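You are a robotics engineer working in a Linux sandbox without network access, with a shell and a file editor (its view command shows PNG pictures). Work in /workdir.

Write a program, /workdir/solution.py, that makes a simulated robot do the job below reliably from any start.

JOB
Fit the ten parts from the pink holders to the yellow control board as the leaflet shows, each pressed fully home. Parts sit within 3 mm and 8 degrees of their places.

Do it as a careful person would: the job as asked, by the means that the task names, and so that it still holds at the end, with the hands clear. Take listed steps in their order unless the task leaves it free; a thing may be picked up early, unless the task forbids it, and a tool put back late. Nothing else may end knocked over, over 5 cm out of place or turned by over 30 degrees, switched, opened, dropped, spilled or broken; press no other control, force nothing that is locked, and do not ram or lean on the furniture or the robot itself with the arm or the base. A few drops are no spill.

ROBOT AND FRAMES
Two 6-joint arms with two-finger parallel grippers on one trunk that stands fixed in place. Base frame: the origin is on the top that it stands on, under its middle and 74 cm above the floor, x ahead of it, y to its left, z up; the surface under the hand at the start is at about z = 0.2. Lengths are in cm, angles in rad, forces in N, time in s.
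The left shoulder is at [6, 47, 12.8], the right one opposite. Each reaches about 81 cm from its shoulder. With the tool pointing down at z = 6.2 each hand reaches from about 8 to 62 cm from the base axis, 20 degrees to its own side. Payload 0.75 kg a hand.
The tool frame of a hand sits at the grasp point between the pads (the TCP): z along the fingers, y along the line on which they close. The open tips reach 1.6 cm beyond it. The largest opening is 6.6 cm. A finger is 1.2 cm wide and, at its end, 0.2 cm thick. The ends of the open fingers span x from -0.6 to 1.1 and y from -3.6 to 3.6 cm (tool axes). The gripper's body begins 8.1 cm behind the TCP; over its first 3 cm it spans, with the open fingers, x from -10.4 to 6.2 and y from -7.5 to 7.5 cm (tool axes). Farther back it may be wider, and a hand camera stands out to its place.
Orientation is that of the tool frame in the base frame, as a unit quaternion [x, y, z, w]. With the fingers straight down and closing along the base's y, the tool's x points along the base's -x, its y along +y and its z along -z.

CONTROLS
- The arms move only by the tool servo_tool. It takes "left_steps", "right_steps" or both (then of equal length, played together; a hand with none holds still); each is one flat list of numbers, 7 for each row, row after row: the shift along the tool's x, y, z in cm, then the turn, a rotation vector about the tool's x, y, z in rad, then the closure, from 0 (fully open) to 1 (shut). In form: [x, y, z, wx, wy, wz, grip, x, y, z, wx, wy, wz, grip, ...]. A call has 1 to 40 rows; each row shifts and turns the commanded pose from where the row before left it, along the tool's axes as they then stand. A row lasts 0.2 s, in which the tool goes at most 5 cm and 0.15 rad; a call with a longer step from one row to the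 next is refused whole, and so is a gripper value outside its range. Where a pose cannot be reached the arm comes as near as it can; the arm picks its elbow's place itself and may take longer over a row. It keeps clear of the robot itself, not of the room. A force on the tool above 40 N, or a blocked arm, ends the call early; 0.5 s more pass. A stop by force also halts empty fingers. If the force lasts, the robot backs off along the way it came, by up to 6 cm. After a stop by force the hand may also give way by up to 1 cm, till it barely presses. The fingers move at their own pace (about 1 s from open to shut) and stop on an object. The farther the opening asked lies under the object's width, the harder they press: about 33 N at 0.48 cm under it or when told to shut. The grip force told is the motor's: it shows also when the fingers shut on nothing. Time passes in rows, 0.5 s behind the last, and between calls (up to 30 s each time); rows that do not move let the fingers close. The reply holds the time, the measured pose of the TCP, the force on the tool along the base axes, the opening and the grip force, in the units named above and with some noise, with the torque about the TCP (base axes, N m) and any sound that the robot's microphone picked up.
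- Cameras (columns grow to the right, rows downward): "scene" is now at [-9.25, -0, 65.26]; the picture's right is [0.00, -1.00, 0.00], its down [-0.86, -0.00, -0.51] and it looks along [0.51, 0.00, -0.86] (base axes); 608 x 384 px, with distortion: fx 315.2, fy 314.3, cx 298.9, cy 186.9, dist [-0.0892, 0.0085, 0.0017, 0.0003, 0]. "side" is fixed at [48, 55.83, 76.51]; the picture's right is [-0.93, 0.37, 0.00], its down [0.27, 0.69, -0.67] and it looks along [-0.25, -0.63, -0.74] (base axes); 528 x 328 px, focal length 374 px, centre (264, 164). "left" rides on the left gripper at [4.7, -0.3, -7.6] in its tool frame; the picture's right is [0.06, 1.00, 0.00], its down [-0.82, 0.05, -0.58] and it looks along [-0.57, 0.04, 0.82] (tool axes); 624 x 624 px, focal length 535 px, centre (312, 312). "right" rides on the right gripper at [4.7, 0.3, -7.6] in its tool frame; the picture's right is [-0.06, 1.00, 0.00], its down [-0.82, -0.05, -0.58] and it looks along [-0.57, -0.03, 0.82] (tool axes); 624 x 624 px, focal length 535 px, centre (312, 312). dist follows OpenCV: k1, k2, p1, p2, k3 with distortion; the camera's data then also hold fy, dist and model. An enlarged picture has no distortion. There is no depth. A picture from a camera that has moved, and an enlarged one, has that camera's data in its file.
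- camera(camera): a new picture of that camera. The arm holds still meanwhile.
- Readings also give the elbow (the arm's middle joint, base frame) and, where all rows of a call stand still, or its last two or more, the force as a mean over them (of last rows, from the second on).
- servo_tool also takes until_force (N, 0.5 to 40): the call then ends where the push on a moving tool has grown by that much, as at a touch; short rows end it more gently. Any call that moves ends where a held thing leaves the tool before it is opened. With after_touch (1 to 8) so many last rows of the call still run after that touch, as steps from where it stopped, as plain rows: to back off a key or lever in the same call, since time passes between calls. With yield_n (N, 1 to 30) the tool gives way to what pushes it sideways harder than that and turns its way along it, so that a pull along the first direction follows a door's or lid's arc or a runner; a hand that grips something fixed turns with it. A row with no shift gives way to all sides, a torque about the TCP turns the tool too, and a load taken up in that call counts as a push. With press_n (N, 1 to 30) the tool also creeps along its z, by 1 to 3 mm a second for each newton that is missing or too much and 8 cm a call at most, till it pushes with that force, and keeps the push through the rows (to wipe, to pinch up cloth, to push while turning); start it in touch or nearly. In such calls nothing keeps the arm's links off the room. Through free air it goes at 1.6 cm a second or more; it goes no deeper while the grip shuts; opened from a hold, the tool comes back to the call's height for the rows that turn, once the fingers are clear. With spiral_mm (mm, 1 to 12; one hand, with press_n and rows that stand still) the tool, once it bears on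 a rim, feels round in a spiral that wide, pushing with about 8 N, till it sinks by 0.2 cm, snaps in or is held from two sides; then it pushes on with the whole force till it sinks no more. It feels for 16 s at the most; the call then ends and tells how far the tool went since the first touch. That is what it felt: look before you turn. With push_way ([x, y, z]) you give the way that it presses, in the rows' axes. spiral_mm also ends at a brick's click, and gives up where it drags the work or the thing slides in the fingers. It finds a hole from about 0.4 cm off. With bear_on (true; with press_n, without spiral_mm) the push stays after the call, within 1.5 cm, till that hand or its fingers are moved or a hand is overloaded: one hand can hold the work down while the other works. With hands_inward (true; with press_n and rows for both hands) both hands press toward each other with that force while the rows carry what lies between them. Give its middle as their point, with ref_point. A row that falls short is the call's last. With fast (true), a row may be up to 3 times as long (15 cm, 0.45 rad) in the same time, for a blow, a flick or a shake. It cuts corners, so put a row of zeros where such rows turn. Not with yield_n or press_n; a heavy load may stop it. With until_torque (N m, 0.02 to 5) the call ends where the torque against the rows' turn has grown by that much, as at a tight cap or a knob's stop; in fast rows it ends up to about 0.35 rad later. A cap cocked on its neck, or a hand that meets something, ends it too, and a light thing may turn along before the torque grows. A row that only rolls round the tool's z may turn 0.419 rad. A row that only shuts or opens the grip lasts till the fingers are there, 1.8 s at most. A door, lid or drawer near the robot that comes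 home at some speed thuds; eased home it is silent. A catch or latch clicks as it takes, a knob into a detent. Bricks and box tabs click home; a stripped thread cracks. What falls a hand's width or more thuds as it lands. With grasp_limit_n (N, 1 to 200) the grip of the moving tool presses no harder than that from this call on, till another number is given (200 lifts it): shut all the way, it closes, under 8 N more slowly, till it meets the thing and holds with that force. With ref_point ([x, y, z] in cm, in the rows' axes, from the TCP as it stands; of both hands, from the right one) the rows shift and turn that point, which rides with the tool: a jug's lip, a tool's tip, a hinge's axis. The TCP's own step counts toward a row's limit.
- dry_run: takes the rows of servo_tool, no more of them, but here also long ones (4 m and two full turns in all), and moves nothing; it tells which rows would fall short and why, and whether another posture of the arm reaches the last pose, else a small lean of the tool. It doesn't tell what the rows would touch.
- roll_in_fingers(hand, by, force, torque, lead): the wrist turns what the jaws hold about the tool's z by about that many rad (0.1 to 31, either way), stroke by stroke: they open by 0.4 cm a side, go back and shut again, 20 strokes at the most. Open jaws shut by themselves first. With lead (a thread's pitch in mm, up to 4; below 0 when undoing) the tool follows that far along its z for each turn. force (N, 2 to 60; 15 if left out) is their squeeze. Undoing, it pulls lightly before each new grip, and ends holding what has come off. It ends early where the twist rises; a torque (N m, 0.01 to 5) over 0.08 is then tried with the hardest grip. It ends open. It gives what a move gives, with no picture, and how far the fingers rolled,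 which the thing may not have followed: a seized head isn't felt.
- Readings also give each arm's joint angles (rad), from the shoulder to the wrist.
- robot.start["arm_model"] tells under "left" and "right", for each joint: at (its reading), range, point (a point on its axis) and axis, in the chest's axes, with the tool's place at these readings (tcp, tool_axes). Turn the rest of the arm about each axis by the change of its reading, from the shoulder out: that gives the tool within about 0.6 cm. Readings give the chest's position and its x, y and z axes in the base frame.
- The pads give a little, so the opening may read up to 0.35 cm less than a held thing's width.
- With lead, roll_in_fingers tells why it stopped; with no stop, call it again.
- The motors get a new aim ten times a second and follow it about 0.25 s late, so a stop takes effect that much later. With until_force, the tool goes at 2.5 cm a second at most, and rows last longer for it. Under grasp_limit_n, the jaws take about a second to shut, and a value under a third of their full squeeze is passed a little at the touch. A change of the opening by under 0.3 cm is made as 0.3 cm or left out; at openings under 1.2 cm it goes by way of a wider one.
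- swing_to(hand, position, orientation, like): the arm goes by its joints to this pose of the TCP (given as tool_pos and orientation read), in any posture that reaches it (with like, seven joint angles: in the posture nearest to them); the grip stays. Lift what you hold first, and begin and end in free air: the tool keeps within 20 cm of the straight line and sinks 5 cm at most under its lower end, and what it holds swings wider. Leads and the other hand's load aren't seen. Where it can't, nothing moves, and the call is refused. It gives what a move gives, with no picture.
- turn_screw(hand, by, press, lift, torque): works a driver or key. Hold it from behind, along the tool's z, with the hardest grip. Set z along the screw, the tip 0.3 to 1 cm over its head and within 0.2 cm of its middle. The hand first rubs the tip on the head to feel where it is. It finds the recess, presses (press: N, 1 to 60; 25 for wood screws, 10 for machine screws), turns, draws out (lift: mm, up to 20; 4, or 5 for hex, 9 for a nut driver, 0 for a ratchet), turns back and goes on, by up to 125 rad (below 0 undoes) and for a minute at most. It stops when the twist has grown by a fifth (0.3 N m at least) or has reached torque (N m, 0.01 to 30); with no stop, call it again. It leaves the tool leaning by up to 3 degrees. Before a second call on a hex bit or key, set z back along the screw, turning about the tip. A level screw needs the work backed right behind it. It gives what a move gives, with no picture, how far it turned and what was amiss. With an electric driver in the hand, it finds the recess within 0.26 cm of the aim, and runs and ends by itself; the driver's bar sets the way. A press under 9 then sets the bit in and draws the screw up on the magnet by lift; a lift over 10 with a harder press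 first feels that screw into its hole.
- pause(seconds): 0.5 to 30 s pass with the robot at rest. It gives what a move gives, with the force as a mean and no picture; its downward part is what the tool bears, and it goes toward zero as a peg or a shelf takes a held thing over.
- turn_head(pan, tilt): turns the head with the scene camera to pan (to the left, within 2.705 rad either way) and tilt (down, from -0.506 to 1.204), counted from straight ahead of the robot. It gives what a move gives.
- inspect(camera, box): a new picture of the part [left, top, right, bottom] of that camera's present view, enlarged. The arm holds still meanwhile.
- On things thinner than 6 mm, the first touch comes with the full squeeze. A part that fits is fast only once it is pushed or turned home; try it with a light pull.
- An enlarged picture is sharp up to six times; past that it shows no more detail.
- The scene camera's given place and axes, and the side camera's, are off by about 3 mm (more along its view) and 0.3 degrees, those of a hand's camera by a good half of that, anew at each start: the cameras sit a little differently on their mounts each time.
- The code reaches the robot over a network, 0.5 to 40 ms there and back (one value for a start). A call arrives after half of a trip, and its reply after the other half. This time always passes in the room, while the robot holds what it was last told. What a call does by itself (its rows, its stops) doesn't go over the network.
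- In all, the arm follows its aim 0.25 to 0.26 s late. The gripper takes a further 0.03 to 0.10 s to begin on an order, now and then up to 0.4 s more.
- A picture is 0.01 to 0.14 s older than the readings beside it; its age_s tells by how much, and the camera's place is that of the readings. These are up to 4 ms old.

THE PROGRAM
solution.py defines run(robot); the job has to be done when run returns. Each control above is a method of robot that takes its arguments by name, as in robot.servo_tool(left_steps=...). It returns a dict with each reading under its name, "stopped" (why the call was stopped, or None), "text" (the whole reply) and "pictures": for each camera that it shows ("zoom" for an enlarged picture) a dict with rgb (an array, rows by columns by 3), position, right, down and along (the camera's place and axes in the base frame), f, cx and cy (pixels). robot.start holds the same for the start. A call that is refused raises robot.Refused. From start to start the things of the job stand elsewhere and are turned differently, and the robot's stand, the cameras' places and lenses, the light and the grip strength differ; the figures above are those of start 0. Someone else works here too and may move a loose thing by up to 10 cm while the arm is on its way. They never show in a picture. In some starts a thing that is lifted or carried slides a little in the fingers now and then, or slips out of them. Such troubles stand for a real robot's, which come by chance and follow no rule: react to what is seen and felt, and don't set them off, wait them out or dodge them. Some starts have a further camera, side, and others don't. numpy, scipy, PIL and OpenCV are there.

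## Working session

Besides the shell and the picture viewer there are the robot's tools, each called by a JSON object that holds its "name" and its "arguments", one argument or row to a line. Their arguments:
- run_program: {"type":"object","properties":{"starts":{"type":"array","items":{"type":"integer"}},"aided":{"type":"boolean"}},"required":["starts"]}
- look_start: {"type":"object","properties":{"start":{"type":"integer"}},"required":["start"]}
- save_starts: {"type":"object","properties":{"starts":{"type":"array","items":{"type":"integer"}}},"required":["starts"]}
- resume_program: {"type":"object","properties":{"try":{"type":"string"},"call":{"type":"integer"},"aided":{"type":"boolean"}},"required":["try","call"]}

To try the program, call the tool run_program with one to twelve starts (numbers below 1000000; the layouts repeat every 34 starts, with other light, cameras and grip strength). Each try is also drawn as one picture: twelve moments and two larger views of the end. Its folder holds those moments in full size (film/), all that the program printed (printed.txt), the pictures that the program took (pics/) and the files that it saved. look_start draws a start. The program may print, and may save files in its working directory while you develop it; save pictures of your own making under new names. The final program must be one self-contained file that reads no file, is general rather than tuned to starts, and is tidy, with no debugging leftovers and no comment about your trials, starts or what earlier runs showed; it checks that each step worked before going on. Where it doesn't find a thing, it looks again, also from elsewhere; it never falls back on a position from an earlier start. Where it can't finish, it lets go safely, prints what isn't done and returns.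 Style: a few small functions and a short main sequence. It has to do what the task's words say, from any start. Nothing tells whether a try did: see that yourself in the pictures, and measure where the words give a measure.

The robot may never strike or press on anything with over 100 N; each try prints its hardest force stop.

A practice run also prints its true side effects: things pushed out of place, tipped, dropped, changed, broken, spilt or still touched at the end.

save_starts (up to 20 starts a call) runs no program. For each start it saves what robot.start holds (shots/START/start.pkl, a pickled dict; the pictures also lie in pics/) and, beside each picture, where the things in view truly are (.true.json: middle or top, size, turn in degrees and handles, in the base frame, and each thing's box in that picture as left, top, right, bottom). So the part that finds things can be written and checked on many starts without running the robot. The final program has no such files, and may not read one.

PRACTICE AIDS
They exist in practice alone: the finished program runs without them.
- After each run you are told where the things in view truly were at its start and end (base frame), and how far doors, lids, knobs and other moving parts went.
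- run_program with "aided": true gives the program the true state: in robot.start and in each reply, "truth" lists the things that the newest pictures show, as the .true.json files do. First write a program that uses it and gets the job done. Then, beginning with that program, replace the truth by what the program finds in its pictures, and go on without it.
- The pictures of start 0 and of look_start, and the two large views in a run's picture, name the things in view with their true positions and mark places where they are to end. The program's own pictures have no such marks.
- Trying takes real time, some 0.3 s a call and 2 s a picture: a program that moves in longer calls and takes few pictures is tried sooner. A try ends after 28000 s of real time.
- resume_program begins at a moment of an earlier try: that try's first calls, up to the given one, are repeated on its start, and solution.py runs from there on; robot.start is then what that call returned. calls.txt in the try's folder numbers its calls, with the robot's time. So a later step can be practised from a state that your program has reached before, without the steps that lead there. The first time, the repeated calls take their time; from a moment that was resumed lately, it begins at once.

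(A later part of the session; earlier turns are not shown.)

```bash
cd /workdir && cat src/80_skills.py
```

```text
# ---------------------------------------------------------------- finding and taking a part

class Track:
    """Where a part is, and the evidence gathered so far for that pose and for each of its twins."""

    def __init__(self, part, pose):
        self.part, self.pose, self.votes = part, pose, np.zeros(len(part.twins))
        self.width, self.quality = None, 0.0

    def update(self, view, spread, anchor=np.eye(4), vote=True):
        """Refines the pose, which is kept relative to the anchor, and tells how well the view bears it out."""
        part = self.part
        T, patch = follow(part, anchor @ self.pose, view, spread, anchor[:3, :3])
        if vote and part.twins[1:]:
            poses = [fit(part.shape, T @ twin, [view], spread, (4, 3), axes=anchor[:3, :3]) for twin in part.twins]
            self.votes += [patch.evidence(pose) for pose in poses]
            T, self.votes = poses[self.votes.argmax()], np.roll(self.votes, -self.votes.argmax())
        self.pose, self.quality = inv(anchor) @ T, quality(part.shape, T, view)
        dbg.draw("track " + part.name, view, [(part.shape, T)], self.quality, self.votes[1:] - self.votes[0], dbg.error(view, part, T)) #DBG
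        return self.quality


def scout(cell, part):
    """Looks over the table with the hand cameras for a part that the scene camera does not show."""
    near_board = [apply(cell.board, [x, y, -2]) for x, y in ((9, 7), (9, -7), (0, 13), (0, -13), (0, 0))]
    for spot in near_board + [np.array([x, y, 0.5]) for y in (-36, -16, 4, 24) for x in (14, 30, 46)]:
        arm = cell.nearest_arm(spot)
        arm.other.park()
        arm.open(OPENING)
        try:
            arm.look(spot, np.arctan2(*(cell.board[:3, 3] - spot)[1::-1]), slant=0.2, distance=24)
        except Setback:
            continue
        view = arm.view()
        known = cell.world.solids + [("paper", corners, 0) for _, corners, _ in placed(view.blockers[0][0].solids, view.tool)]
        view.blockers.append((cell.world, np.eye(4)))
        chart = Chart([view], 1.2)
        for place in chart.candidates(part, chart.foreground(known), 3):
            evidence, share, T = search(part, view, place, cell.world, part.rests)[0]
            dbg.draw("scout " + part.name, view, [(part.shape, T)], evidence, share, place, dbg.error(view, part, T)) #DBG
            if evidence > 2 and share > 0.45 and not cell.mistaken(part, apply(T, part.middle)):
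                return T
    cell.mistakes = [mistake for mistake in cell.mistakes if mistake[0] is not part]
    raise Setback(f"the {part.name} is nowhere to be seen")


def guess_pose(cell, part):
    """The likeliest pose of a loose part, which from here on no longer counts as being in the way."""
    guess = cell.loose.pop(part, None)
    cell.rebuild()
    if guess is not None:
        return guess
    others = [apply(T, other.middle) for other, T in cell.loose.items()]
    for seen in cell.sightings:
        place = apply(seen.pose, seen.part.middle)
        if seen.part is part and seen.evidence > 0 and not cell.mistaken(part, place) and all(
                norm(place - other) > 1.5 for other in others):
            return seen.pose
    return scout(cell, part)


def close_view(arm, part, T, heading):
    place, corners = apply(T, part.middle), apply(T, part.shape.corners)
    arm.look(place, heading, drawback=lambda eye: 8 * arm.cell.world.hides(eye, corners).mean())
    view = arm.view(place, 1.6)
    view.blockers.append((arm.cell.world, np.eye(4)))
    return view


def has_colour(cell, part, view, T):
    """Whether the thing at this pose is more like the part than like others of the same shape."""
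    alike = [other for other in cell.parts if np.allclose(other.body, part.body)]
    best = max(alike, key=lambda other: Patch(other, view, apply(T, part.middle), 0.1).score(T)[0])
    return (best.shape.paint == part.shape.paint).all()


def examine(arm, part, guess):
    """Looks at a loose part from two sides and tells how it lies."""
    cell, place, spread = arm.cell, apply(guess, part.middle), (0.3, 0.3, 0.3, 0.08, 0.08, 0.08)
    arm.other.park()
    arm.open(OPENING)
    along = place - SHOULDERS[arm.side] if abs(guess[2, 2]) > 0.9 else guess[:3, 2]
    first = close_view(arm, part, guess, np.arctan2(along[1], along[0]) + 0.5 + 1.1 * cell.setbacks)
    found = search(part, first, place, cell.world, part.rests)
    if found[0][1] < 0.68:
        found = sorted(found + search(part, first, place, cell.world, ASKEW), key=lambda entry: -entry[0])
    dbg.draw("examine " + part.name, first, [(part.shape, found[0][2])], found[0][1], np.array([f[0] for f in found[:5]]), dbg.error(first, part, found[0][2])) #DBG
    if found[0][1] > 0.4:
        second = close_view(arm, part, found[0][2], np.arctan2(first.pose[1, 2], first.pose[0, 2]) + 2.2)
        again = [(evidence, *follow(part, T, second, spread)) for evidence, _, T in found[:6]]
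        track = Track(part, max(again, key=lambda entry: entry[0] + entry[2].evidence(entry[1]))[1])
        track.update(second, spread)
        if min(track.update(first, spread), track.update(second, spread, vote=False)) > 0.48:
            if all(has_colour(cell, part, view, track.pose) for view in (first, second)):
                return track
    cell.mistakes.append((part, place))
    raise Setback(f"the {part.name} is not where it seemed to be")


def squared(part, held):
    """The nearest pose in the fingers in which the gripped faces lie flat on the pads."""
    across = held[1, :3]
    k = np.abs(across).argmax()
    normal = unit(across * ([1, 1, 0] if part.round and k < 2 else np.eye(3)[k]))
    return held @ shift(*part.middle) @ turn(*np.cross(normal, across)) @ shift(*-part.middle)


def close_in(arm, track, grasp, anchor):
    """Brings the open hand round the part, looking at it again on the way, and shuts it."""
    part, pose = track.part, track.pose
    arm.open(grasp.opening)
    arm.travel(anchor() @ pose @ grasp.tool @ shift(z=-5))
    for back, spread in ((5, 0.45), (2.2, 0.2)):
        arm.settle(anchor() @ pose @ grasp.tool @ shift(z=-back), 0.3)
        view = arm.view()
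        view.blockers.append((arm.cell.world, np.eye(4)))
        if track.update(view, (spread, spread, spread, 0.05, 0.05, 0.05), anchor()) < 0.38:
            raise Setback(f"lost sight of the {part.name}")
        pose = min((track.pose @ twin for twin in part.twins), key=lambda T: norm(rotvec(inv(T) @ pose)))
    arm.settle(anchor() @ pose @ grasp.tool, 0.12, pace=0.6)
    dbg.say("grasp", difference(arm.pose(), anchor() @ pose @ grasp.tool)) #DBG
    held = squared(part, inv(arm.pose()) @ anchor() @ track.pose)
    held[1, 3] -= apply(held, part.middle)[1]
    arm.open(0)
    dbg.say("gap", arm.gap, grasp.width) #DBG
    if not max(0.08, grasp.width - 0.55) < arm.gap < grasp.width + 0.4:
        arm.open(grasp.opening)
        raise Setback(f"missed the {part.name}")
    track.pose, track.width, track.quality, arm.held = held, grasp.width, np.inf, track


def check_hold(arm, view=None):
    """Measures anew how the part sits in the fingers, and seeks it more widely where it may have slid."""
    track, part, spread = arm.held, arm.held.part, (0.15, 0.15, 0.15, 0.006, 0.06, 0.006)
    if arm.gap < 0.06:
        arm.held = None
        raise Setback(f"the {part.name} has slipped out")
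    view, before = view or arm.view(), track.quality
    track.pose = squared(part, track.pose)
    if track.update(view, spread, view.tool, vote=before == np.inf) < min(0.85 * before, 0.7):
        T = view.tool @ track.pose
        patch = Patch(part, view, apply(T, part.middle), 1.2)
        slid = [patch.slide(view.tool @ shift(z=1 + z) @ turn(y=pitch) @ shift(z=-1) @ track.pose, view.tool[:3, 2])
                for pitch in np.arange(-0.75, 0.8, 0.15) for z in (-0.4, 0, 0.4, 0.8)]
        poses = [fit(part.shape, pose, [view], spread, axes=view.tool[:3, :3]) for _, pose in sorted(slid, key=lambda s: -s[0])[:4]]
        best = max(poses, key=patch.evidence)
        if patch.evidence(best) > patch.evidence(T) + 2.5:
            dbg.say("SLID", patch.evidence(best), patch.evidence(T), difference(inv(view.tool) @ best, track.pose)) #DBG
            track.pose = inv(view.tool) @ best
            track.update(view, spread, view.tool, vote=False)
    dbg.say("held", track.pose[:3, 3], arm.gap) #DBG
    if track.quality < 0.3 or abs(arm.gap - track.width) > 0.7:
        raise Setback(f"the {part.name} sits askew in the fingers")


def back_off(arm, distance):
    """Draws the hand back along its fingers."""
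    arm.glide(arm.pose() @ shift(z=-distance), learn=False)


def lift(arm, height):
    """Raises the hand, leaning to or from the shoulder where the arm needs the room."""
    T = arm.pose()
    outward = unit(np.r_[(T[:3, 3] - SHOULDERS[arm.side])[:2], 0])
    goals = [shift(*UP * height + outward * lean * height) @ T for lean in (0, 0.4, -0.4, 0.8, -0.8)]
    arm.glide(max(goals, key=lambda goal: min(arm.leeway(goal), 0.02)), 1.5, learn=False)


def pick(cell, part):
    """Takes a loose part; returns the arm that holds it."""
    guess = guess_pose(cell, part)
    track = examine(best_pick(cell, part, guess)[0], part, guess)
    arm, grasp = best_pick(cell, part, track.pose)
    dbg.plan(cell, part, track.pose) #DBG
    if not grasp:
        raise Setback(f"no way to get at the {part.name}")
    dbg.say("pick", arm.side, grasp.cost, grasp.width, grasp.opening, grasp.tool[:3, 2], grasp.tool[:3, 3]) #DBG
    arm.other.park()
    cell.forget(apply(track.pose, part.middle))
    arm.misses.append(track.pose @ grasp.tool)
    close_in(arm, track, grasp, lambda: np.eye(4))
    back_off(arm, 3)
    lift(arm, 4)
    check_hold(arm)
    return arm


def let_go(arm, spare, distance):
    arm.held = None
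    arm.open(min(OPENING, arm.gap + spare))
    back_off(arm, distance)


def put_down(arm):
    goal = plan_parking(arm, arm.held.part, arm.held.pose)
    dbg.say("PUT DOWN", arm.held.part.name, goal[:3, 3], goal[:3, 2], (goal @ arm.held.pose)[2, :3]) #DBG
    arm.travel(shift(z=4) @ goal)
    arm.glide(shift(z=1.5) @ goal)
    arm.glide(shift(z=-0.15) @ goal, 0.5, learn=False)
    let_go(arm, 1.2, 4)
    lift(arm, 3)


def hand_over(giver):
    """Passes the held part to the other hand, if that can take it from above. Returns the arm that has it then."""
    taker, track = giver.other, giver.held
    offers = receiving_grasps(taker, track.part)
    for _ in range(3):
        before, meeting = track.pose, plan_meeting(giver, inv(track.pose), track.width, offers)
        if meeting is None:
            break
        dbg.say("meeting", meeting.cost, meeting.grasp.width, meeting.grasp.tool[:3, 2], meeting.grasp.tool[:3, 3], meeting.pose[:3, 3]) #DBG
        giver.travel(meeting.pose @ inv(track.pose))
        check_hold(giver)
        if norm(difference(track.pose, before) * [1, 1, 1, 3, 3, 3]) < 0.4:
            close_in(taker, track, meeting.grasp, giver.pose)
            let_go(giver, 1.6, 5)
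            check_hold(taker)
            giver.park()
            return taker
    return giver


# ---------------------------------------------------------------- seating a part

def watch(arm, part):
    """Brings the other hand's camera to where it sees a part in or over its socket from another side than this one."""
    cell, tool = arm.cell, arm.pose()
    seat = cell.board @ part.seat
    points = apply(seat @ shift(z=0.5), part.shape.points[::12])
    hand = Shape(placed(arm.hand.solids, shift(z=-2) @ tool), 5)
    own, outward = unit((tool @ arm.mount - seat)[:3, 3]), np.sign(SHOULDERS[arm.other.side][1])

    def drawback(eye):
        way = unit(eye - seat[:3, 3])
        hidden = (cell.world.hides(eye, points) | hand.hides(eye, points)).mean()
        return 5 * hidden + 2 * (way @ own) ** 2 + 1.5 * abs(way @ tool[:3, 0]) + 20 * max(0, -way[1] * outward)
    arm.other.open(OPENING)
    arm.other.look(seat[:3, 3] + UP, None, 0.9, 22, drawback)


def two_views(arm, part, T):
    """Both hand cameras' views of a part that has about this pose at its socket."""
    views = [arm.board_view([(part.shape, T)])]
    return views + [arm.other.board_view([(part.shape, T)], T[:3, 3], 1.5)]


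class Approach:
    """Steers the tip of a held part into its socket."""

    def __init__(self, arm, seat):
        self.arm, self.seat, self.track, self.part = arm, seat, arm.held, arm.held.part
        self.mouth, self.trim = apply(seat, self.part.tip + self.part.stroke * UP), np.zeros(3)

    @property
    def tip(self):
        return apply(self.track.pose, self.part.tip)

    def measure(self):
        """Finds with both cameras how the part sits in the fingers. Tells how far its tip is under the socket's mouth."""
        track, shape, spread = self.track, self.part.shape, (0.3, 0.1, 0.3, 0.05, 0.12, 0.03)
        views = two_views(self.arm, self.part, self.arm.pose() @ track.pose)
        tool, best = views[0].tool, (0.0, None)
        for pitch, slide in [(0, 0), *itertools.product((0, -0.15, 0.15, -0.3, 0.3), (0, -0.4, 0.4))]:
            T = fit(shape, tool @ shift(z=1 + slide) @ turn(y=pitch) @ shift(z=-1) @ track.pose, views, spread, (12, 8, 5, 3, 3), axes=tool[:3, :3])
            best = max(best, (np.mean([quality(shape, T, view) for view in views]), T), key=lambda entry: entry[0])
            if best[0] > 0.72:
                break
        for view in views * (best[1] is not None): dbg.draw("two " + self.part.name, view, [(shape, best[1])], quality(shape, best[1], view), dbg.error(view, self.part, best[1])) #DBG
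        if best[0] < 0.4:
            check_hold(self.arm)
            raise Setback(f"lost sight of the {self.part.name}")
        dbg.say("MEASURE", best[0], pitch, dbg.state['share'], difference(inv(tool) @ best[1], track.pose), "off", apply(best[1], self.part.tip) - self.mouth, np.degrees(rotvec(best[1] @ inv(self.seat)))) #DBG
        track.pose = inv(tool) @ best[1]
        return (self.mouth - apply(tool, self.tip))[2]

    def hover(self, aside, height):
        goal = shift(*aside + self.trim) @ self.seat @ shift(z=self.part.stroke + height) @ inv(self.track.pose)
        if self.arm.leeway(goal) < -0.1 or norm(self.trim) > 1.5 or not self.arm.glide(goal, 0.4, learn=False):
            raise Setback(f"the {self.part.name} cannot be brought over its socket")

    def error(self, aside, height):
        view = self.arm.board_view([(self.part.shape, self.arm.pose() @ self.track.pose)])
        error = apply(view.tool, self.tip) - self.mouth - aside - height * UP
        dbg.say("seat", dbg.state['share'], "off", error) #DBG
        return error

    def lower(self, aside):
        """Comes down till the tip hovers close over the aim, then lets it sink. Tells how far under the mouth it got."""
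        self.hover(aside, 1.0)
        self.measure()
        for attempt in range(6):
            self.hover(aside, 1.0)
            self.hover(aside, 0.25)
            error = self.error(aside, 0.25)
            self.trim -= error * (0.8 if norm(error[:2]) > 0.2 else 0.4)
            if norm(error[:2]) < 0.06 + 0.012 * attempt:
                break
        self.arm.dive(error[2] + 0.4, 6, self.tip)
        depth = self.measure()
        dbg.say("DIVE", aside[:2], attempt, error, depth, self.arm.cell.reply[self.arm.side + "_contact_force"]) #DBG
        return depth

    def enter(self):
        """Finds the hole and presses the part into it. Tells whether it snapped home."""
        self.measure()
        self.hover(np.zeros(3), 1.6)
        self.trim -= 0.8 * self.error(np.zeros(3), 1.6)
        for x, y in ((0, 0), (0, 0), (0, 0), (0.07, 0), (-0.07, 0), (0, 0.07), (0, -0.07), (0, 0)):
            depth = self.lower(np.array([x, y, 0]))
            if 0.04 < depth < 0.25:
                self.arm.push(17, self.tip, rest=4)
                depth = self.measure()
                dbg.say("DIVE2", depth) #DBG
            if depth > 0.15:
                snapped = self.arm.press((17, 22, 27, 32, 36), self.tip)
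                if snapped or self.measure() > 0.3:
                    return snapped
        raise Setback(f"the {self.part.name} does not go in")


def insert(arm, seat):
    """Puts the held part into its socket, presses it and lets go. Tells whether it snapped home."""
    track = arm.held
    arm.travel(seat @ shift(z=track.part.stroke + 2.8) @ inv(track.pose))
    dbg.checkpoint(arm.cell, f"hover{arm.cell.parts.index(track.part)}_{dbg.state['calls']}") #DBG
    check_hold(arm)
    watch(arm, track.part)
    snapped = Approach(arm, seat).enter()
    let_go(arm, 1.0, 4)
    return snapped


def standing(cell, views, part):
    """How far a part stands above its seat; None if the views do not show it in its socket."""
    seat = cell.board @ part.seat
    patches = [Patch(part, view, apply(seat, part.middle), 1.0) for view in views]
    T = max((seat @ shift(z=z) for z in np.arange(-0.1, part.stroke + 0.1, 0.05)),
            key=lambda T: sum(patch.score(T)[0] for patch in patches))
    T = fit(part.shape, T, views, (0.03, 0.03, 0.3, 0.02, 0.02, 0.02), (5, 3, 3))
    for view, patch in zip(views, patches): dbg.draw("STANDING " + part.name, view, [(part.shape, T)], difference(T, seat)[2], quality(part.shape, T, view), difference(T, seat), patch.evidence(T)) #DBG
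    there = any(quality(part.shape, T, patch.view) > 0.48 and patch.evidence(T) > 1 for patch in patches)
    return (T - seat)[2, 3] if there and norm((T - seat)[:2, 3]) < 0.2 else None


def tamp(cell, part, proud, forces):
    """Presses on top of a part with the shut fingertips. Returns the arm that did."""
    tip, top = np.array([0.25, 0, TIP]), cell.board @ part.seat @ shift(z=part.body[2] + proud)
    options = [(strain(arm, T) + strain(arm, shift(z=4) @ T) + norm(lean) + tightness(clearance(hand_shape(0.0), T, cell.world), 0, 1), arm, T)
               for arm in cell.arms.values() for yaw in (-PI / 2, PI / 2) for lean in itertools.product((0, -0.3, 0.3), repeat=2)
               for T in [top @ turn(*lean) @ turn(z=yaw) @ frame(DOWN) @ shift(*-tip)]]
    _, arm, goal = min(options, key=lambda option: option[0])
    arm.other.park()
    arm.travel(shift(z=3) @ goal)
    arm.open(0)
    arm.board_view([(part.shape, cell.board @ part.seat)])
    for height in (1.2, 0.4):
        arm.settle(shift(z=height) @ goal, 0.1, pace=0.4)
    arm.dive(0.6, 6, tip)
    arm.press(forces, tip)
    back_off(arm, 4)
    arm.open(OPENING)
    return arm


def secure(arm, part, snapped):
    """Sees to it that a part in its socket is fully home. Tells whether it is in its socket at all."""
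    cell = arm.cell
    for forces, allowed in (((20, 28, 35), 0.12 if snapped else -1), ((25, 48), 0.18), ((25, 60), 0.22), ((), 0.28)):
        if arm.other.parked:
            watch(arm, part)
        proud = standing(cell, two_views(arm, part, cell.board @ part.seat), part)
        if proud is None:
            return False
        if proud < allowed:
            cell.fitted.append(part)
            cell.rebuild()
            lift(arm, 4)
            return True
        if forces:
            arm = tamp(cell, part, proud, forces)
    raise Setback(f"the {part.name} does not go fully home")


def found_in_socket(cell, part):
    """Whether the part is in its socket already, as after a slip; it is then pressed home."""
    place = (cell.board @ part.seat)[:3, 3]
    view = cell.view(place, 6)
    view.blockers = cell.on_board() + [(BOARD, cell.board)]
    if standing(cell, [view], part) is None:
        return False
    arm = cell.nearest_arm(place)
    arm.open(OPENING)
    arm.look(place, 0.0, distance=15)
    return secure(arm, part, False)
```

```bash
cd /workdir && cat src/90_main.py; cat dev/l.sh; cat dev/ov.py; cp -r src old/src_ctx7a; du -sh runs/033*
```

```text
# ---------------------------------------------------------------- the job

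def fit_part(cell, part):
    cell.survey()
    dbg.checkpoint(cell, f"part{cell.parts.index(part)}_{dbg.state['calls']}") #DBG
    if part not in cell.loose and found_in_socket(cell, part):
        return
    arm = next((arm for arm in cell.arms.values() if arm.held and arm.held.part is part), None) or pick(cell, part)
    seat = plan_insertion(arm, part, inv(arm.held.pose), arm.held.width)[1]
    if seat is None:
        arm = hand_over(arm)
        seat = plan_insertion(arm, part, inv(arm.held.pose), arm.held.width)[1]
    if seat is None:
        raise Setback(f"the {part.name} has to be taken anew from the table")
    if not secure(arm, part, insert(arm, seat)):
        raise Setback(f"the {part.name} is not in its socket")


def clear_hands(cell):
    """Lays down what is held and parks both arms, the empty hand first."""
    for arm in sorted(cell.arms.values(), key=lambda arm: arm.held is not None):
        for _ in range(3):
            try:
                arm.bias = SAG
                if arm.held:
                    lift(arm, 4)
                    put_down(arm)
                elif arm.room(arm.pose(), arm.hand) < 3:
                    let_go(arm, 1.0, 4)
                    lift(arm, 3)
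                arm.park()
                break
            except (Setback, cell.robot.Refused) as trouble:
                print("While clearing the hands:", trouble)
                dbg.say("SETBACK while clearing", trouble) #DBG


def persist(cell, step, attempts):
    """Tries a step till it works; tells whether it did."""
    attempts = min(attempts, 6) #DBG
    for cell.setbacks in range(attempts):
        try:
            step()
            return True
        except Exception as trouble:
            print("Setback:", trouble)
            dbg.trouble(trouble) #DBG
            clear_hands(cell)
    return False


def run(robot):
    cell = Cell(robot, parts_in_order())
    cell, resumed = dbg.begin(globals(), robot) #DBG
    set_up = [cell.find_board] + [arm.calibrate for arm in cell.arms.values()]
    set_up = set_up * (not resumed) #DBG
    if all(persist(cell, step, 3) for step in set_up):
        for part in cell.parts * 2:
            if dbg.again(part): continue #DBG
            if part not in cell.fitted:
                persist(cell, functools.partial(fit_part, cell, part), 10)
    clear_hands(cell)
    missing = [part.name for part in cell.parts if part not in cell.fitted]
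    print("Not done: " + ", ".join(missing) if missing else "All ten parts are fitted.")
#!/bin/bash
# usage: l.sh RUN fromcall tocall [grep -v pattern]
d=$(ls -d /workdir/runs/$1* | head -1); awk -v a=$2 -v b=$3 '{c=substr($1,2)+0; if (substr($1,1,1)!="[" ) {if(p) print} else if (c>=a && c<=b) {p=1; print} else p=0}' $d/dbg.txt | grep -v -e adjust -e calibrate -e leaflet -e '] holder' -e sighting -e "${4:-zzzz}" | sed 's/  */ /g; s/\[ /[/g; s/np.float64//g; s/^\[\([0-9]*\) [^]]*\]/\1/' | cut -c1-${W:-170}
"""usage: ov.py RUN n n-m ...  -> tmp/a.png"""
import sys; sys.path.insert(0,'/workdir/dev')
from show import *
d=rundir(sys.argv[1]); ids=[]
for a in sys.argv[2:]:
    if a[0].isdigit(): ids+=list(range(int(a.split('-')[0]),int(a.split('-')[-1])+1))
    else: ids+=[int(l.split('#')[1].split()[0]) for l in open(d+'/dbg.txt') if '#' in l and a in l]
ims=[cv2.imread(f'{d}/ov/{i:03d}.jpg') for i in ids]; ims=[i for i in ims if i is not None]
if len(ims)>20: ims=[cv2.resize(i,(266,266),interpolation=cv2.INTER_AREA) for i in ims]
cv2.imwrite('/workdir/tmp/a.png',montage(ims,min(len(ims),4 if len(ims)<=12 else 5 if len(ims)<=20 else 7)))
462M	runs/033_start46
327M	runs/033_start47
434M	runs/033_start48
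356M	runs/033_start49
333M	runs/033_start50
431M	runs/033_start51
318M	runs/033_start52
407M	runs/033_start53
363M	runs/033_start54
308M	runs/033_start55
350M	runs/033_start56
396M	runs/033_start57
```

```bash
cd /workdir && grep -a -n "SETBACK\|CRASH" runs/033_start51/dbg.txt | cut -c1-150; echo; grep -a -n "SETBACK\|CRASH" runs/033_start54/dbg.txt | cut -c1-150; cat dev/dbg.py | head -150
```

```text
84:[117 119s 285r45] SETBACK the green fuse is not where it seemed to be
160:[215 264s 498r77] SETBACK the red fuse is not where it seemed to be
178:[236 290s 548r92] SETBACK the red fuse is not where it seemed to be
212:[280 388s 661r119] SETBACK the red fuse is not where it seemed to be
252:[329 478s 811r150] SETBACK the red fuse is not where it seemed to be
287:[380 585s 985r188] SETBACK the red fuse is not where it seemed to be
310:[410 657s 1079r215] SETBACK the red fuse is not where it seemed to be
769:[1085 1580s 2252r380] SETBACK the right arm met something
787:[1109 1631s 2305r398] SETBACK the left arm met something
809:[1143 1692s 2367r416] SETBACK the knob has to be taken anew from the table

217:[305 395s 722r113] SETBACK the orange fuse is not where it seemed to be
242:[339 463s 811r131] SETBACK the right arm was held up
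247:[341 466s 814r132] SETBACK while clearing the right arm was held up
252:[343 469s 817r132] SETBACK while clearing the right arm was held up
257:[345 472s 819r132] SETBACK while clearing the right arm was held up
260:[346 473s 820r132] SETBACK the right arm was held up
264:[348 476s 823r133] SETBACK while clearing the right arm was held up
282:[370 524s 919r156] SETBACK the orange fuse is not where it seemed to be
296:[386 553s 970r165] SETBACK the orange fuse is not where it seemed to be
309:[398 573s 998r171] SETBACK the orange fuse is not where it seemed to be
330:[427 626s 1058r185] SETBACK the relay K1 has to be taken anew from the table
518:[693 1020s 1577r265] SETBACK the green plug has to be taken anew from the table
674:[921 1357s 2025r331] SETBACK the display has to be taken anew from the table
import os; os.environ['OMP_NUM_THREADS']=os.environ['OPENBLAS_NUM_THREADS']='1'
import numpy as np, cv2, pickle, time, sys
cv2.setNumThreads(1)
np.set_printoptions(suppress=True,precision=2,linewidth=200)
state=dict(n=0,pic=0,truth=None,calls=0,t=0,t0=time.time(),last=None); ON=True; SAVE=True
def fmt(a):
    if isinstance(a,(float,np.floating)): return f'{a:.2f}'
    return str(a)
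def say(*a):
    line=f"[{state['calls']} {state['t']:.0f}s {time.time()-state['t0']:.0f}r{time.process_time():.0f}] "+' '.join(fmt(x) for x in a)
    if SAVE: open('dbg.txt','a').write(line+'\n')
    else: print(line)
def moved(arm):
    r=arm.cell.reply; state['t']=r['time_s']; state['move']=state['calls']
    head=r['text'].split('time_s')[0].strip()
    extra=[l for l in r['text'].splitlines() if not l.startswith(('time_s','left','right','chest','head pan','stops so far','stopped in'))]
    if SAVE: open('joints.txt','a').write(' '.join(map(str,[state['calls'],int(arm.side=='left'),*arm.aim,*(arm.joints()-arm.offset),*r[arm.side+'_contact_force'],*r[arm.side+'_ft_torque']]))+'\n')
    if r['stopped'] or extra: say('REPLY',arm.side,r['stopped'],extra)
def shot(view,picture,reply,arm):
    state['pic']+=1; view.rgb=picture['rgb']; view.id=state['calls']; view.picture=picture; view.arm=arm
    view.truth=reply.get('truth')
def draw(tag,view,things,*a):
    say(f'#{state["n"]}',tag,*a)
    if not ON: return
    import __main__
    from sol import visible_edges,apply
    shape,T=things[0]; u=view.pixels(apply(T,shape.corners)); lo,hi=u.min(0),u.max(0)
    c=(lo+hi)/2; half=max((hi-lo).max()*.75,40)
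    if half>250: c,half=view.size/2,max(view.size)/2
    S=400; k=S/2/half; M=np.array([[k,0,S/2-k*c[0]],[0,k,S/2-k*c[1]]])
    img=cv2.warpAffine(np.clip(view.image[...,::-1]*1.15,0,255).astype('u1'),M,(S,S),flags=cv2.INTER_LINEAR)
    for (shape,T),col in zip(things,((255,0,255),(255,255,0),(0,255,255))):
        for p in view.pixels(apply(T,visible_edges(shape,T,view)[0]))@M[:,:2].T+M[:,2]: cv2.circle(img,tuple(np.round(p*8).astype(int)),5,col,-1,cv2.LINE_AA,3)
    lab=f'{state["n"]} {tag} '+' '.join(fmt(x) for x in a[:2])
    cv2.putText(img,lab,(3,14),0,.45,(0,0,0),3); cv2.putText(img,lab,(3,14),0,.45,(0,255,255),1)
    os.makedirs('ov',exist_ok=True); cv2.imwrite(f'ov/{state["n"]:03d}.jpg',img)
    if SAVE:
        p={k:v for k,v in view.picture.items() if k!='rgb'}; arm=view.arm
        rec=dict(tag=tag,picture=p,jpg=cv2.imencode('.jpg',view.rgb,[cv2.IMWRITE_JPEG_QUALITY,97,cv2.IMWRITE_JPEG_SAMPLING_FACTOR,cv2.IMWRITE_JPEG_SAMPLING_FACTOR_444])[1],pose=view.pose,gain=view.image.mean((0,1))/view.rgb.mean((0,1)),T=[t for _,t in things],args=a,truth=view.truth,
          blockers=[(s.solids,t) for s,t in view.blockers],side=arm and arm.side,gap=arm and arm.gap,tool=getattr(view,'tool',None),joints=getattr(view,'joints',None),id=view.id)
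        pickle.dump(rec,open(f'ov/{state["n"]:03d}.pkl','wb'))
    state['n']+=1
KEY={'green fuse':'green blade','red fuse':'red blade','orange fuse':'orange blade','relay K1':'relay','relay K2':'relay','controller card':'card','green plug':'green term','grey plug':'grey term','display':'display','knob':'knob'}
def error(view,part,T):
    if not view.truth: return ''
    c=T[:3,:3]@part.middle+T[:3,3]; ts=[t for t in view.truth if KEY[part.name] in t['name']]
    if not ts: return 'no truth'
    t=min(ts,key=lambda t:np.linalg.norm(c-t['centre'])); yaw=np.degrees(np.arctan2(-T[1,1],-T[0,1]))
    return f"true {t['centre']} err {c-t['centre']} yaw {(yaw-t['yaw']+180)%360-180:.0f} tilt {np.degrees(np.arccos(np.clip(T[2,2],-1,1))):.0f}/{t['tilt']}"

class Proxy:
    def __init__(s,robot): s._r=robot; s.start=robot.start; s.Refused=robot.Refused
    def __getattr__(s,name):
        f=getattr(s._r,name)
        def call(**k):
            r=f(**k); state['calls']+=1; state['last']=r
            if r.get('truth'): state['truth']=r['truth']
            return r
        return call
def checkpoint(cell,tag):
    import copy
    def plain(v):
        n=type(v).__name__
        if n=='Part': return ('@part',v.name)
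        if n=='Track': return ('@track',{k:plain(x) for k,x in v.__dict__.items()})
        if n=='Shape': return ('@shape',v.solids)
        if n=='View': return None
        if n=='Sighting': return ('@sighting',[plain(x) for x in v])
        if n=='tuple' and len(v)==2 and type(v[0]).__name__=='Part': return ('@pair',[plain(x) for x in v])
        if n in('dict','defaultdict','Counter'): return ('@dict',[(plain(k),plain(x)) for k,x in v.items()],n)
        if n=='list': return [plain(x) for x in v]
        return v
    d=dict(cell={k:plain(v) for k,v in cell.__dict__.items() if k not in('robot','arms','parts','world','views')},
      arms={s:{k:plain(v) for k,v in a.__dict__.items() if k!='cell'} for s,a in cell.arms.items()},calls=state.get('move',0),n=state['n'],start=cell.robot.start)
    pickle.dump(d,open(f'ck_{tag}.pkl','wb')); say('CK',tag,'call',state.get('move',0)); open('/workdir/dev/ck_index.txt','a').write(f"{cell.reply['time_s']}|{cell.reply['left_tool_pos']}|{cell.reply['right_tool_pos']}|{os.path.abspath(f'ck_{tag}.pkl')}\n")
def restore(g,robot,path=None):
    import collections
    if not path:
        st=robot.start; rows=[l.strip().split('|') for l in open('/workdir/dev/ck_index.txt')]
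        rows=[r for r in rows if os.path.exists(r[3]) and os.path.dirname(r[3]).split('_')[-1]==os.getcwd().split('_')[-1] and not os.path.dirname(r[3])==os.getcwd()]
        path=min(rows,key=lambda r:abs(float(r[0])-st['time_s'])*.1+np.abs(np.array(eval(r[1]))-st['left_tool_pos']).sum()+np.abs(np.array(eval(r[2]))-st['right_tool_pos']).sum())[3]; print('resumed',path)
    d=pickle.load(open(path,'rb'))
    parts=g['parts_in_order'](); by={p.name:p for p in parts}
    def full(v):
        if isinstance(v,tuple) and len(v)>1 and isinstance(v[0],str) and v[0][0]=='@':
            if v[0]=='@part': return by[v[1]]
            if v[0]=='@sighting': return g['Sighting'](*[full(x) for x in v[1]])
            if v[0]=='@pair': return tuple(full(x) for x in v[1])
            if v[0]=='@shape': return g['Shape'](v[1],.5)
            if v[0]=='@dict':
                r={full(k):full(x) for k,x in v[1]}
                return r if v[2]=='dict' else collections.Counter(r) if v[2]=='Counter' else collections.defaultdict(list,r)
            t=g['Track'].__new__(g['Track']); t.__dict__.update({k:full(x) for k,x in v[1].items()}); return t
        if isinstance(v,list): return [full(x) for x in v]
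        return v
    class R: start=d['start']
    cell=g['Cell'](R,parts); cell.robot=robot
    if robot is not None: robot.start=d['start']
    cell.__dict__.update({k:full(v) for k,v in d['cell'].items()})
    for s,a in cell.arms.items(): a.__dict__.update({k:full(v) for k,v in d['arms'][s].items()})
    state['calls'],state['n']=d['calls'],d['n']; cell.rebuild()
    return cell
def begin(g,robot):
    """returns (cell, resumed)"""
    resumed=robot.start.get('time_s',1)>0.5; robot=Proxy(robot)
    return (restore(g,robot),True) if resumed else (g['Cell'](robot,g['parts_in_order']()),False)

def trouble(e):
    import traceback
    say('SETBACK',e)
    if type(e).__name__!='Setback': say('CRASH',traceback.format_exc()); print(traceback.format_exc()[-600:])
def stock(cell,chart):
    from sol import apply,MAP,MAP_SCALE,on_ray
    if SAVE and not cell.fitted and not os.path.exists('tiles.pkl') and not state.get('t',0)>60: mosaic(cell)
    bad=[]
    for p in cell.parts:
        if p in cell.fitted: continue
        if p not in cell.loose: bad.append(p.name+':none')
    say('stock',{p.name:tuple(float(x) for x in apply(T,p.middle).round(1)) for p,T in cell.loose.items()},bad,len(cell.bystanders))
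    img=np.clip(chart.image[...,::-1],0,255).astype('u1').copy()
    for _,c,_ in cell.world.solids:
        u=((on_ray(chart.eye,c,chart.height)[:,:2]-MAP[0,0])*MAP_SCALE).round().astype('i4'); cv2.polylines(img,[cv2.convexHull(u)],True,(255,0,255),1)
    os.makedirs('ov',exist_ok=True); cv2.imwrite(f"ov/chart{state['calls']:04d}.jpg",img.transpose(1,0,2)[::-1,::-1])
def mosaic(cell):
    log = dict(start=cell.robot.start, board=cell.board, correction=cell.correction, gain=cell.gain, overview=cell.overview, reply=cell.reply, fine=[])
    def pack(v):
        return dict({k: x for k, x in v.picture.items() if k != 'rgb'}, jpg=cv2.imencode('.jpg', v.rgb, [cv2.IMWRITE_JPEG_QUALITY, 98, cv2.IMWRITE_JPEG_SAMPLING_FACTOR, cv2.IMWRITE_JPEG_SAMPLING_FACTOR_444])[1])
    log['tiles'] = [pack(v) for v in cell.photograph()]
    truth = {}
    for x, ys in ((11, (-32, -16, 0, 16, 32)), (22, (-35, -17, 0, 17, 35)), (35, (-30, -10, 10, 30)), (51, (-33, -11, 11, 33))):
        for y in ys:
            v = cell.view(np.array([x, y, 0.5]), 5)
            log['fine'].append(pack(v))
            for t in v.truth or []: truth[t['name'], tuple(t.get('centre', ()))] = t
    log['truth'] = list(truth.values())
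    pickle.dump(log, open('tiles.pkl', 'wb'))
def plan(cell,part,T):
    if SAVE: pickle.dump(dict(part=part.name,T=T,world=cell.world.solids,board=cell.board,arms={s:(a.offset,a.base) for s,a in cell.arms.items()}),open(f"plan{state['calls']:04d}.pkl",'wb'))

_seen=set()
def again(part):
    r=part.name in _seen; _seen.add(part.name); return r
```

```bash
cd /workdir && W=200 dev/l.sh 033_start51 190 240 | head -50; W=200 dev/l.sh 033_start51 1065 1112 | head -60
```

```text
190 REPLY left None ['heard: snap']
190 push 22 [2.3, -2.8, 20.5] [32.5 0.59 2.7 ] True
191 push 22 [0.3, 0.3, 22.7] [32.5 0.58 2.7 ]
196 #82 STANDING green fuse 0.01 0.80 [0. 0.01 0.01 -0. 0. 0. ] 8.81
196 #83 STANDING green fuse 0.01 0.75 [0. 0.01 0.01 -0. 0. 0. ] 9.63
210 stock {'controller card': (41.5, -30.0, 3.2), 'display': (22.7, -29.4, 1.0), 'orange fuse': (44.2, 13.5, 0.7), 'green plug': (23.2, 18.5, 0.9), 'relay K1': (31.8, 6.5, 1.5), 'red fuse': (56.2, -25
210 CK part1_210 call 201
210 plans [('right', 4.8)]
213 #89 examine red fuse 0.87 [14.22 -1.6 -4.14 -5.41 -5.43] true [55.7, -25.9, 0.6] err [0.65 -0.28 -0.08] yaw 1 tilt 90/88
215 #90 track red fuse 0.86 [] true [55.7, -25.9, 0.6] err [0.51 -0.27 -0.3 ] yaw 1 tilt 87/88
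215 #91 track red fuse 0.87 [] true [55.7, -25.9, 0.6] err [0.47 -0.18 -0.38] yaw 3 tilt 87/88
215 #92 track red fuse 0.86 [] true [55.7, -25.9, 0.6] err [0.51 -0.28 -0.32] yaw 1 tilt 86/88
215 SETBACK the red fuse is not where it seemed to be
232 stock {'controller card': (41.5, -30.0, 3.2), 'display': (22.7, -29.4, 1.0), 'orange fuse': (44.2, 13.5, 0.7), 'green plug': (23.2, 18.5, 0.9), 'relay K1': (31.8, 6.5, 1.5), 'relay K2': (47.4, -8.
232 CK part1_232 call 220
233 #101 STANDING red fuse 1.01 0.31 [-0. -0. 1.01 -0. 0. 0. ] -4.74
233 plans [('right', 17.1)]
236 #102 examine red fuse 0.00 [0.19 0.1 0.06 0.06 -0.08] true [55.7, -25.9, 0.6] err [-24.72 22.77 0.03] yaw 153 tilt 90/88
236 SETBACK the red fuse is not where it seemed to be
1073 stock {'knob': (43.5, -1.6, 1.0)} ['red fuse:none'] 6
1073 CK part9_1073 call 1067
1073 plans [('left', 4.9), ('right', 9.9)]
1076 #385 examine knob 0.85 [11.99 9.01 7.68 6.57 3.29] true [43.1, -1.6, 1.0] err [0.49 0.12 -0.04] yaw 103 tilt 179/180
1078 #386 track knob 0.68 [-3.55] true [43.1, -1.6, 1.0] err [0.63 0.05 -0.21] yaw 102 tilt 178/180
1078 #387 track knob 0.84 [-11.59] true [43.1, -1.6, 1.0] err [0.57 0.09 -0.17] yaw 102 tilt 179/180
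1078 #388 track knob 0.68 [-11.59] true [43.1, -1.6, 1.0] err [0.64 0.02 -0.19] yaw 102 tilt 180/180
1078 plans [('left', 10.0), ('right', 9.9)]
1078 pick right 9.91 2.01 3.40 [0. -0.39 0.92] [0. 0.65 -0.1 ]
1085 SETBACK the right arm met something
1098 stock {'knob': (43.5, -1.6, 1.0)} ['red fuse:none'] 6
1098 CK part9_1098 call 1090
1098 plans [('left', 4.8), ('right', 10.4)]
1101 #393 examine knob 0.85 [11.21 9.12 7.83 6.65 3.37] true [43.1, -1.6, 1.0] err [0.44 0.1 -0.03] yaw 105 tilt 179/180
1103 #394 track knob 0.80 [-2.53] true [43.1, -1.6, 1.0] err [0.66 0.01 -0.17] yaw 105 tilt 179/180
1103 #395 track knob 0.84 [-9.45] true [43.1, -1.6, 1.0] err [0.53 0.1 -0.15] yaw 105 tilt 179/180
1103 #396 track knob 0.79 [-9.45] true [43.1, -1.6, 1.0] err [0.66 0.01 -0.18] yaw 105 tilt 179/180
1103 plans [('left', 4.9), ('right', 10.1)]
1103 pick left 4.92 2.01 3.40 [-0.28 0.48 0.83] [0.43 -0.75 -0.05]
1109 SETBACK the left arm met something
```

```bash
cd /workdir && W=200 dev/l.sh 033_start54 290 400 | head -80
```

```text
300 stock {'controller card': (30.8, -25.5, 3.2), 'display': (35.4, -7.7, 1.2), 'green plug': (33.2, 10.4, 0.9), 'relay K1': (41.4, -6.7, 1.4), 'relay K2': (15.3, 10.2, 1.4), 'grey plug': (38.6, -0.8,
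300 CK part2_300 call 292
300 plans [('left', 10.8), ('right', 10.1)]
303 #113 examine orange fuse 0.55 [1.71 0.77 0.67 0.66 0.51] true [19.0, 3.8, 0.9] err [7.37 -6.65 3.07] yaw -179 tilt 92/70
305 #114 track orange fuse 0.00 [] true [19.0, 3.8, 0.9] err [8.44 -6.51 -0.27] yaw 106 tilt 90/70
305 #115 track orange fuse 0.00 [] true [19.0, 3.8, 0.9] err [8.44 -6.51 -0.27] yaw 106 tilt 90/70
305 #116 track orange fuse 0.00 [] true [19.0, 3.8, 0.9] err [8.44 -6.51 -0.27] yaw 106 tilt 90/70
305 SETBACK the orange fuse is not where it seemed to be
314 stock {'controller card': (30.8, -25.5, 3.2), 'display': (35.4, -7.7, 1.2), 'green plug': (33.2, 10.4, 0.9), 'relay K1': (41.4, -6.7, 1.4), 'relay K2': (15.3, 10.2, 1.4), 'grey plug': (38.6, -0.8,
314 CK part2_314 call 310
315 #117 STANDING orange fuse 1.40 0.35 [0. -0. 1.4 -0. -0. -0. ] -3.59
315 plans [('left', 10.0), ('right', 10.4)]
318 #118 examine orange fuse 0.93 [1.34 1.33 0.82 0.82 0.6 ] true [19.0, 3.8, 0.9] err [9.79 4.61 0.98] yaw 80 tilt 57/70
320 #119 track orange fuse 0.54 [] true [19.0, 3.8, 0.9] err [6.93 1.14 2.52] yaw 22 tilt 42/70
320 #120 track orange fuse 0.56 [] true [19.0, 3.8, 0.9] err [6.92 0.76 2.38] yaw 24 tilt 43/70
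320 #121 track orange fuse 0.55 [] true [19.0, 3.8, 0.9] err [6.84 1.24 2.41] yaw 22 tilt 45/70
320 plans [('left', 2.5), ('right', 2.4)]
320 pick right 2.42 2.90 4.30 [0.37 0. -0.93] [-0.14 0. 2.09]
328 #122 track orange fuse 0.60 [] true [19.0, 3.8, 0.9] err [7.57 1.48 2.47] yaw 22 tilt 44/70
331 #123 track orange fuse 0.44 [] true [19.0, 3.8, 0.9] err [7.76 1.49 2.45] yaw 22 tilt 44/70
334 grasp [0.04 0.01 -0.04 -0.01 -0. 0. ]
335 gap 3.20 2.90
338 #124 track orange fuse 0.25 [] true [19.0, 3.8, 0.9] err [7.61 1.66 2.57] yaw 22 tilt 43/70
338 SLID -1.02 -6.29 [-2.17 1.16 -0.29 -0. -0.78 -0. ]
338 #125 track orange fuse 0.42 [] true [19.0, 3.8, 0.9] err [5.79 0.58 2.24] yaw 22 tilt 3/70
338 held [-1.73 0.89 1.55] 3.21
339 REPLY right stopped in row 2 (right hand): the force on the tool passed its limit at 51 N (the readings are from after the stop); the commanded pose is now the measured one []
339 OFF [354.01 315.54 -390.47 -681.24 -166.01 -2695.37]
339 SETBACK the right arm was held up
340 REPLY right stopped in row 4 (right hand): the force on the tool passed its limit at 46 N (the readings are from after the stop); the commanded pose is now the measured one []
340 PUT DOWN orange fuse [10.84 -0.89 3.44] [-0.3 0. -0.96] [0.09 0. 1. ]
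341 REPLY right stopped in row 5 (right hand): the force on the tool passed its limit at 51 N (the readings are from after the stop); the commanded pose is now the measured one []
341 OFF [-26.26 310.15 -459.34 -561.98 -7.24 -2607.64]
341 SETBACK while clearing the right arm was held up
342 REPLY right stopped in row 4 (right hand): the force on the tool passed its limit at 44 N (the readings are from after the stop); the commanded pose is now the measured one []
342 PUT DOWN orange fuse [10.84 -0.89 3.44] [-0.3 0. -0.96] [0.09 0. 1. ]
343 REPLY right stopped in row 3 (right hand): the force on the tool passed its limit at 42 N (the readings are from after the stop); the commanded pose is now the measured one []
343 OFF [-30.03 370.02 -584.3 -532.38 99.44 -2656.66]
343 SETBACK while clearing the right arm was held up
344 REPLY right stopped in row 4 (right hand): the force on the tool passed its limit at 48 N (the readings are from after the stop); the commanded pose is now the measured one []
344 PUT DOWN orange fuse [10.84 -0.89 3.44] [-0.3 0. -0.96] [0.09 0. 1. ]
345 REPLY right stopped in row 4 (right hand): the force on the tool passed its limit at 42 N (the readings are from after the stop); the commanded pose is now the measured one []
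345 OFF [-40.7 369.78 -597.73 -483.86 71.53 -2440.3 ]
345 SETBACK while clearing the right arm was held up
346 REPLY right stopped in row 4 (right hand): the force on the tool passed its limit at 60 N (the readings are from after the stop); the commanded pose is now the measured one []
346 OFF [861.6 1211.72 -1266.62 -180.69 25.45 -1656.36]
346 SETBACK the right arm was held up
347 PUT DOWN orange fuse [10.84 -0.89 3.44] [-0.3 0. -0.96] [0.09 0. 1. ]
348 REPLY right stopped in row 3 (right hand): the force on the tool passed its limit at 40 N (the readings are from after the stop); the commanded pose is now the measured one []
348 OFF [-47.35 459.03 -774.37 -461.8 218.06 -2404.91]
348 SETBACK while clearing the right arm was held up
349 REPLY right stopped in row 3 (right hand): the force on the tool passed its limit at 40 N (the readings are from after the stop); the commanded pose is now the measured one []
349 PUT DOWN orange fuse [10.84 -0.89 3.44] [-0.3 0. -0.96] [0.09 0. 1. ]
364 stock {'controller card': (30.8, -25.5, 3.2), 'display': (35.4, -7.7, 1.2), 'green plug': (33.2, 10.4, 0.9), 'relay K1': (41.4, -6.7, 1.4), 'relay K2': (15.3, 10.2, 1.4), 'grey plug': (38.6, -0.8,
364 CK part2_364 call 357
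365 #129 STANDING orange fuse 1.41 0.36 [0. -0. 1.41 -0. -0. -0. ] -3.50
365 plans [('left', 5.9), ('right', 10.9)]
368 #130 examine orange fuse 0.75 [5.85 5.84 2.12 2.11 1.41] true [19.0, 3.8, 0.9] err [6.17 -3.82 2.96] yaw -160 tilt 42/70
370 #131 track orange fuse 0.33 [] true [19.0, 3.8, 0.9] err [6.45 -2.91 3.71] yaw -160 tilt 43/70
370 #132 track orange fuse 0.35 [] true [19.0, 3.8, 0.9] err [6.55 -3.47 3.98] yaw -158 tilt 43/70
370 #133 track orange fuse 0.30 [] true [19.0, 3.8, 0.9] err [6.16 -3.05 4.35] yaw -159 tilt 44/70
370 SETBACK the orange fuse is not where it seemed to be
380 stock {'controller card': (30.8, -25.5, 3.2), 'display': (35.4, -7.7, 1.2), 'green plug': (33.2, 10.4, 0.9), 'relay K1': (41.4, -6.7, 1.4), 'relay K2': (15.3, 10.2, 1.4), 'grey plug': (38.6, -0.8,
380 CK part2_380 call 375
381 #135 STANDING orange fuse 1.40 0.35 [0. 0. 1.4 -0. -0. -0. ] -3.62
381 plans []
384 #136 examine orange fuse 0.48 [3.22 3.19 2.18 2.16 2.1 ] true [19.0, 3.8, 0.9] err [3.16 32.98 2.83] yaw -35 tilt 55/70
386 #137 track orange fuse 0.36 [] true [19.0, 3.8, 0.9] err [4.46 36.77 0.58] yaw 115 tilt 41/70
386 #138 track orange fuse 0.64 [] true [19.0, 3.8, 0.9] err [4.04 37.1 0.94] yaw 117 tilt 42/70
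386 #139 track orange fuse 0.37 [] true [19.0, 3.8, 0.9] err [4.35 36.93 0.88] yaw 116 tilt 41/70
386 SETBACK the orange fuse is not where it seemed to be
392 stock {'controller card': (30.8, -25.5, 3.2), 'display': (35.4, -7.7, 1.2), 'green plug': (33.2, 10.4, 0.9), 'relay K1': (41.4, -6.7, 1.4), 'relay K2': (15.3, 10.2, 1.4), 'grey plug': (38.6, -0.8,
392 CK part2_392 call 388
393 #140 STANDING orange fuse 1.40 0.35 [0. -0. 1.4 -0. -0. -0. ] -3.74
393 plans []
396 #141 examine orange fuse 0.73 [3.82 3.81 1.69 1.39 0.56] true [19.0, 3.8, 0.9] err [7.26 -3.81 3.36] yaw 27 tilt 178/70
398 #142 track orange fuse 0.59 [] true [19.0, 3.8, 0.9] err [7.71 -4.1 3.11] yaw 24 tilt 176/70
398 #143 track orange fuse 0.10 [] true [19.0, 3.8, 0.9] err [7.76 -4.14 3.13] yaw 23 tilt 176/70
398 #144 track orange fuse 0.49 [] true [19.0, 3.8, 0.9] err [7.74 -4.09 3.15] yaw 23 tilt 176/70
398 SETBACK the orange fuse is not where it seemed to be
```

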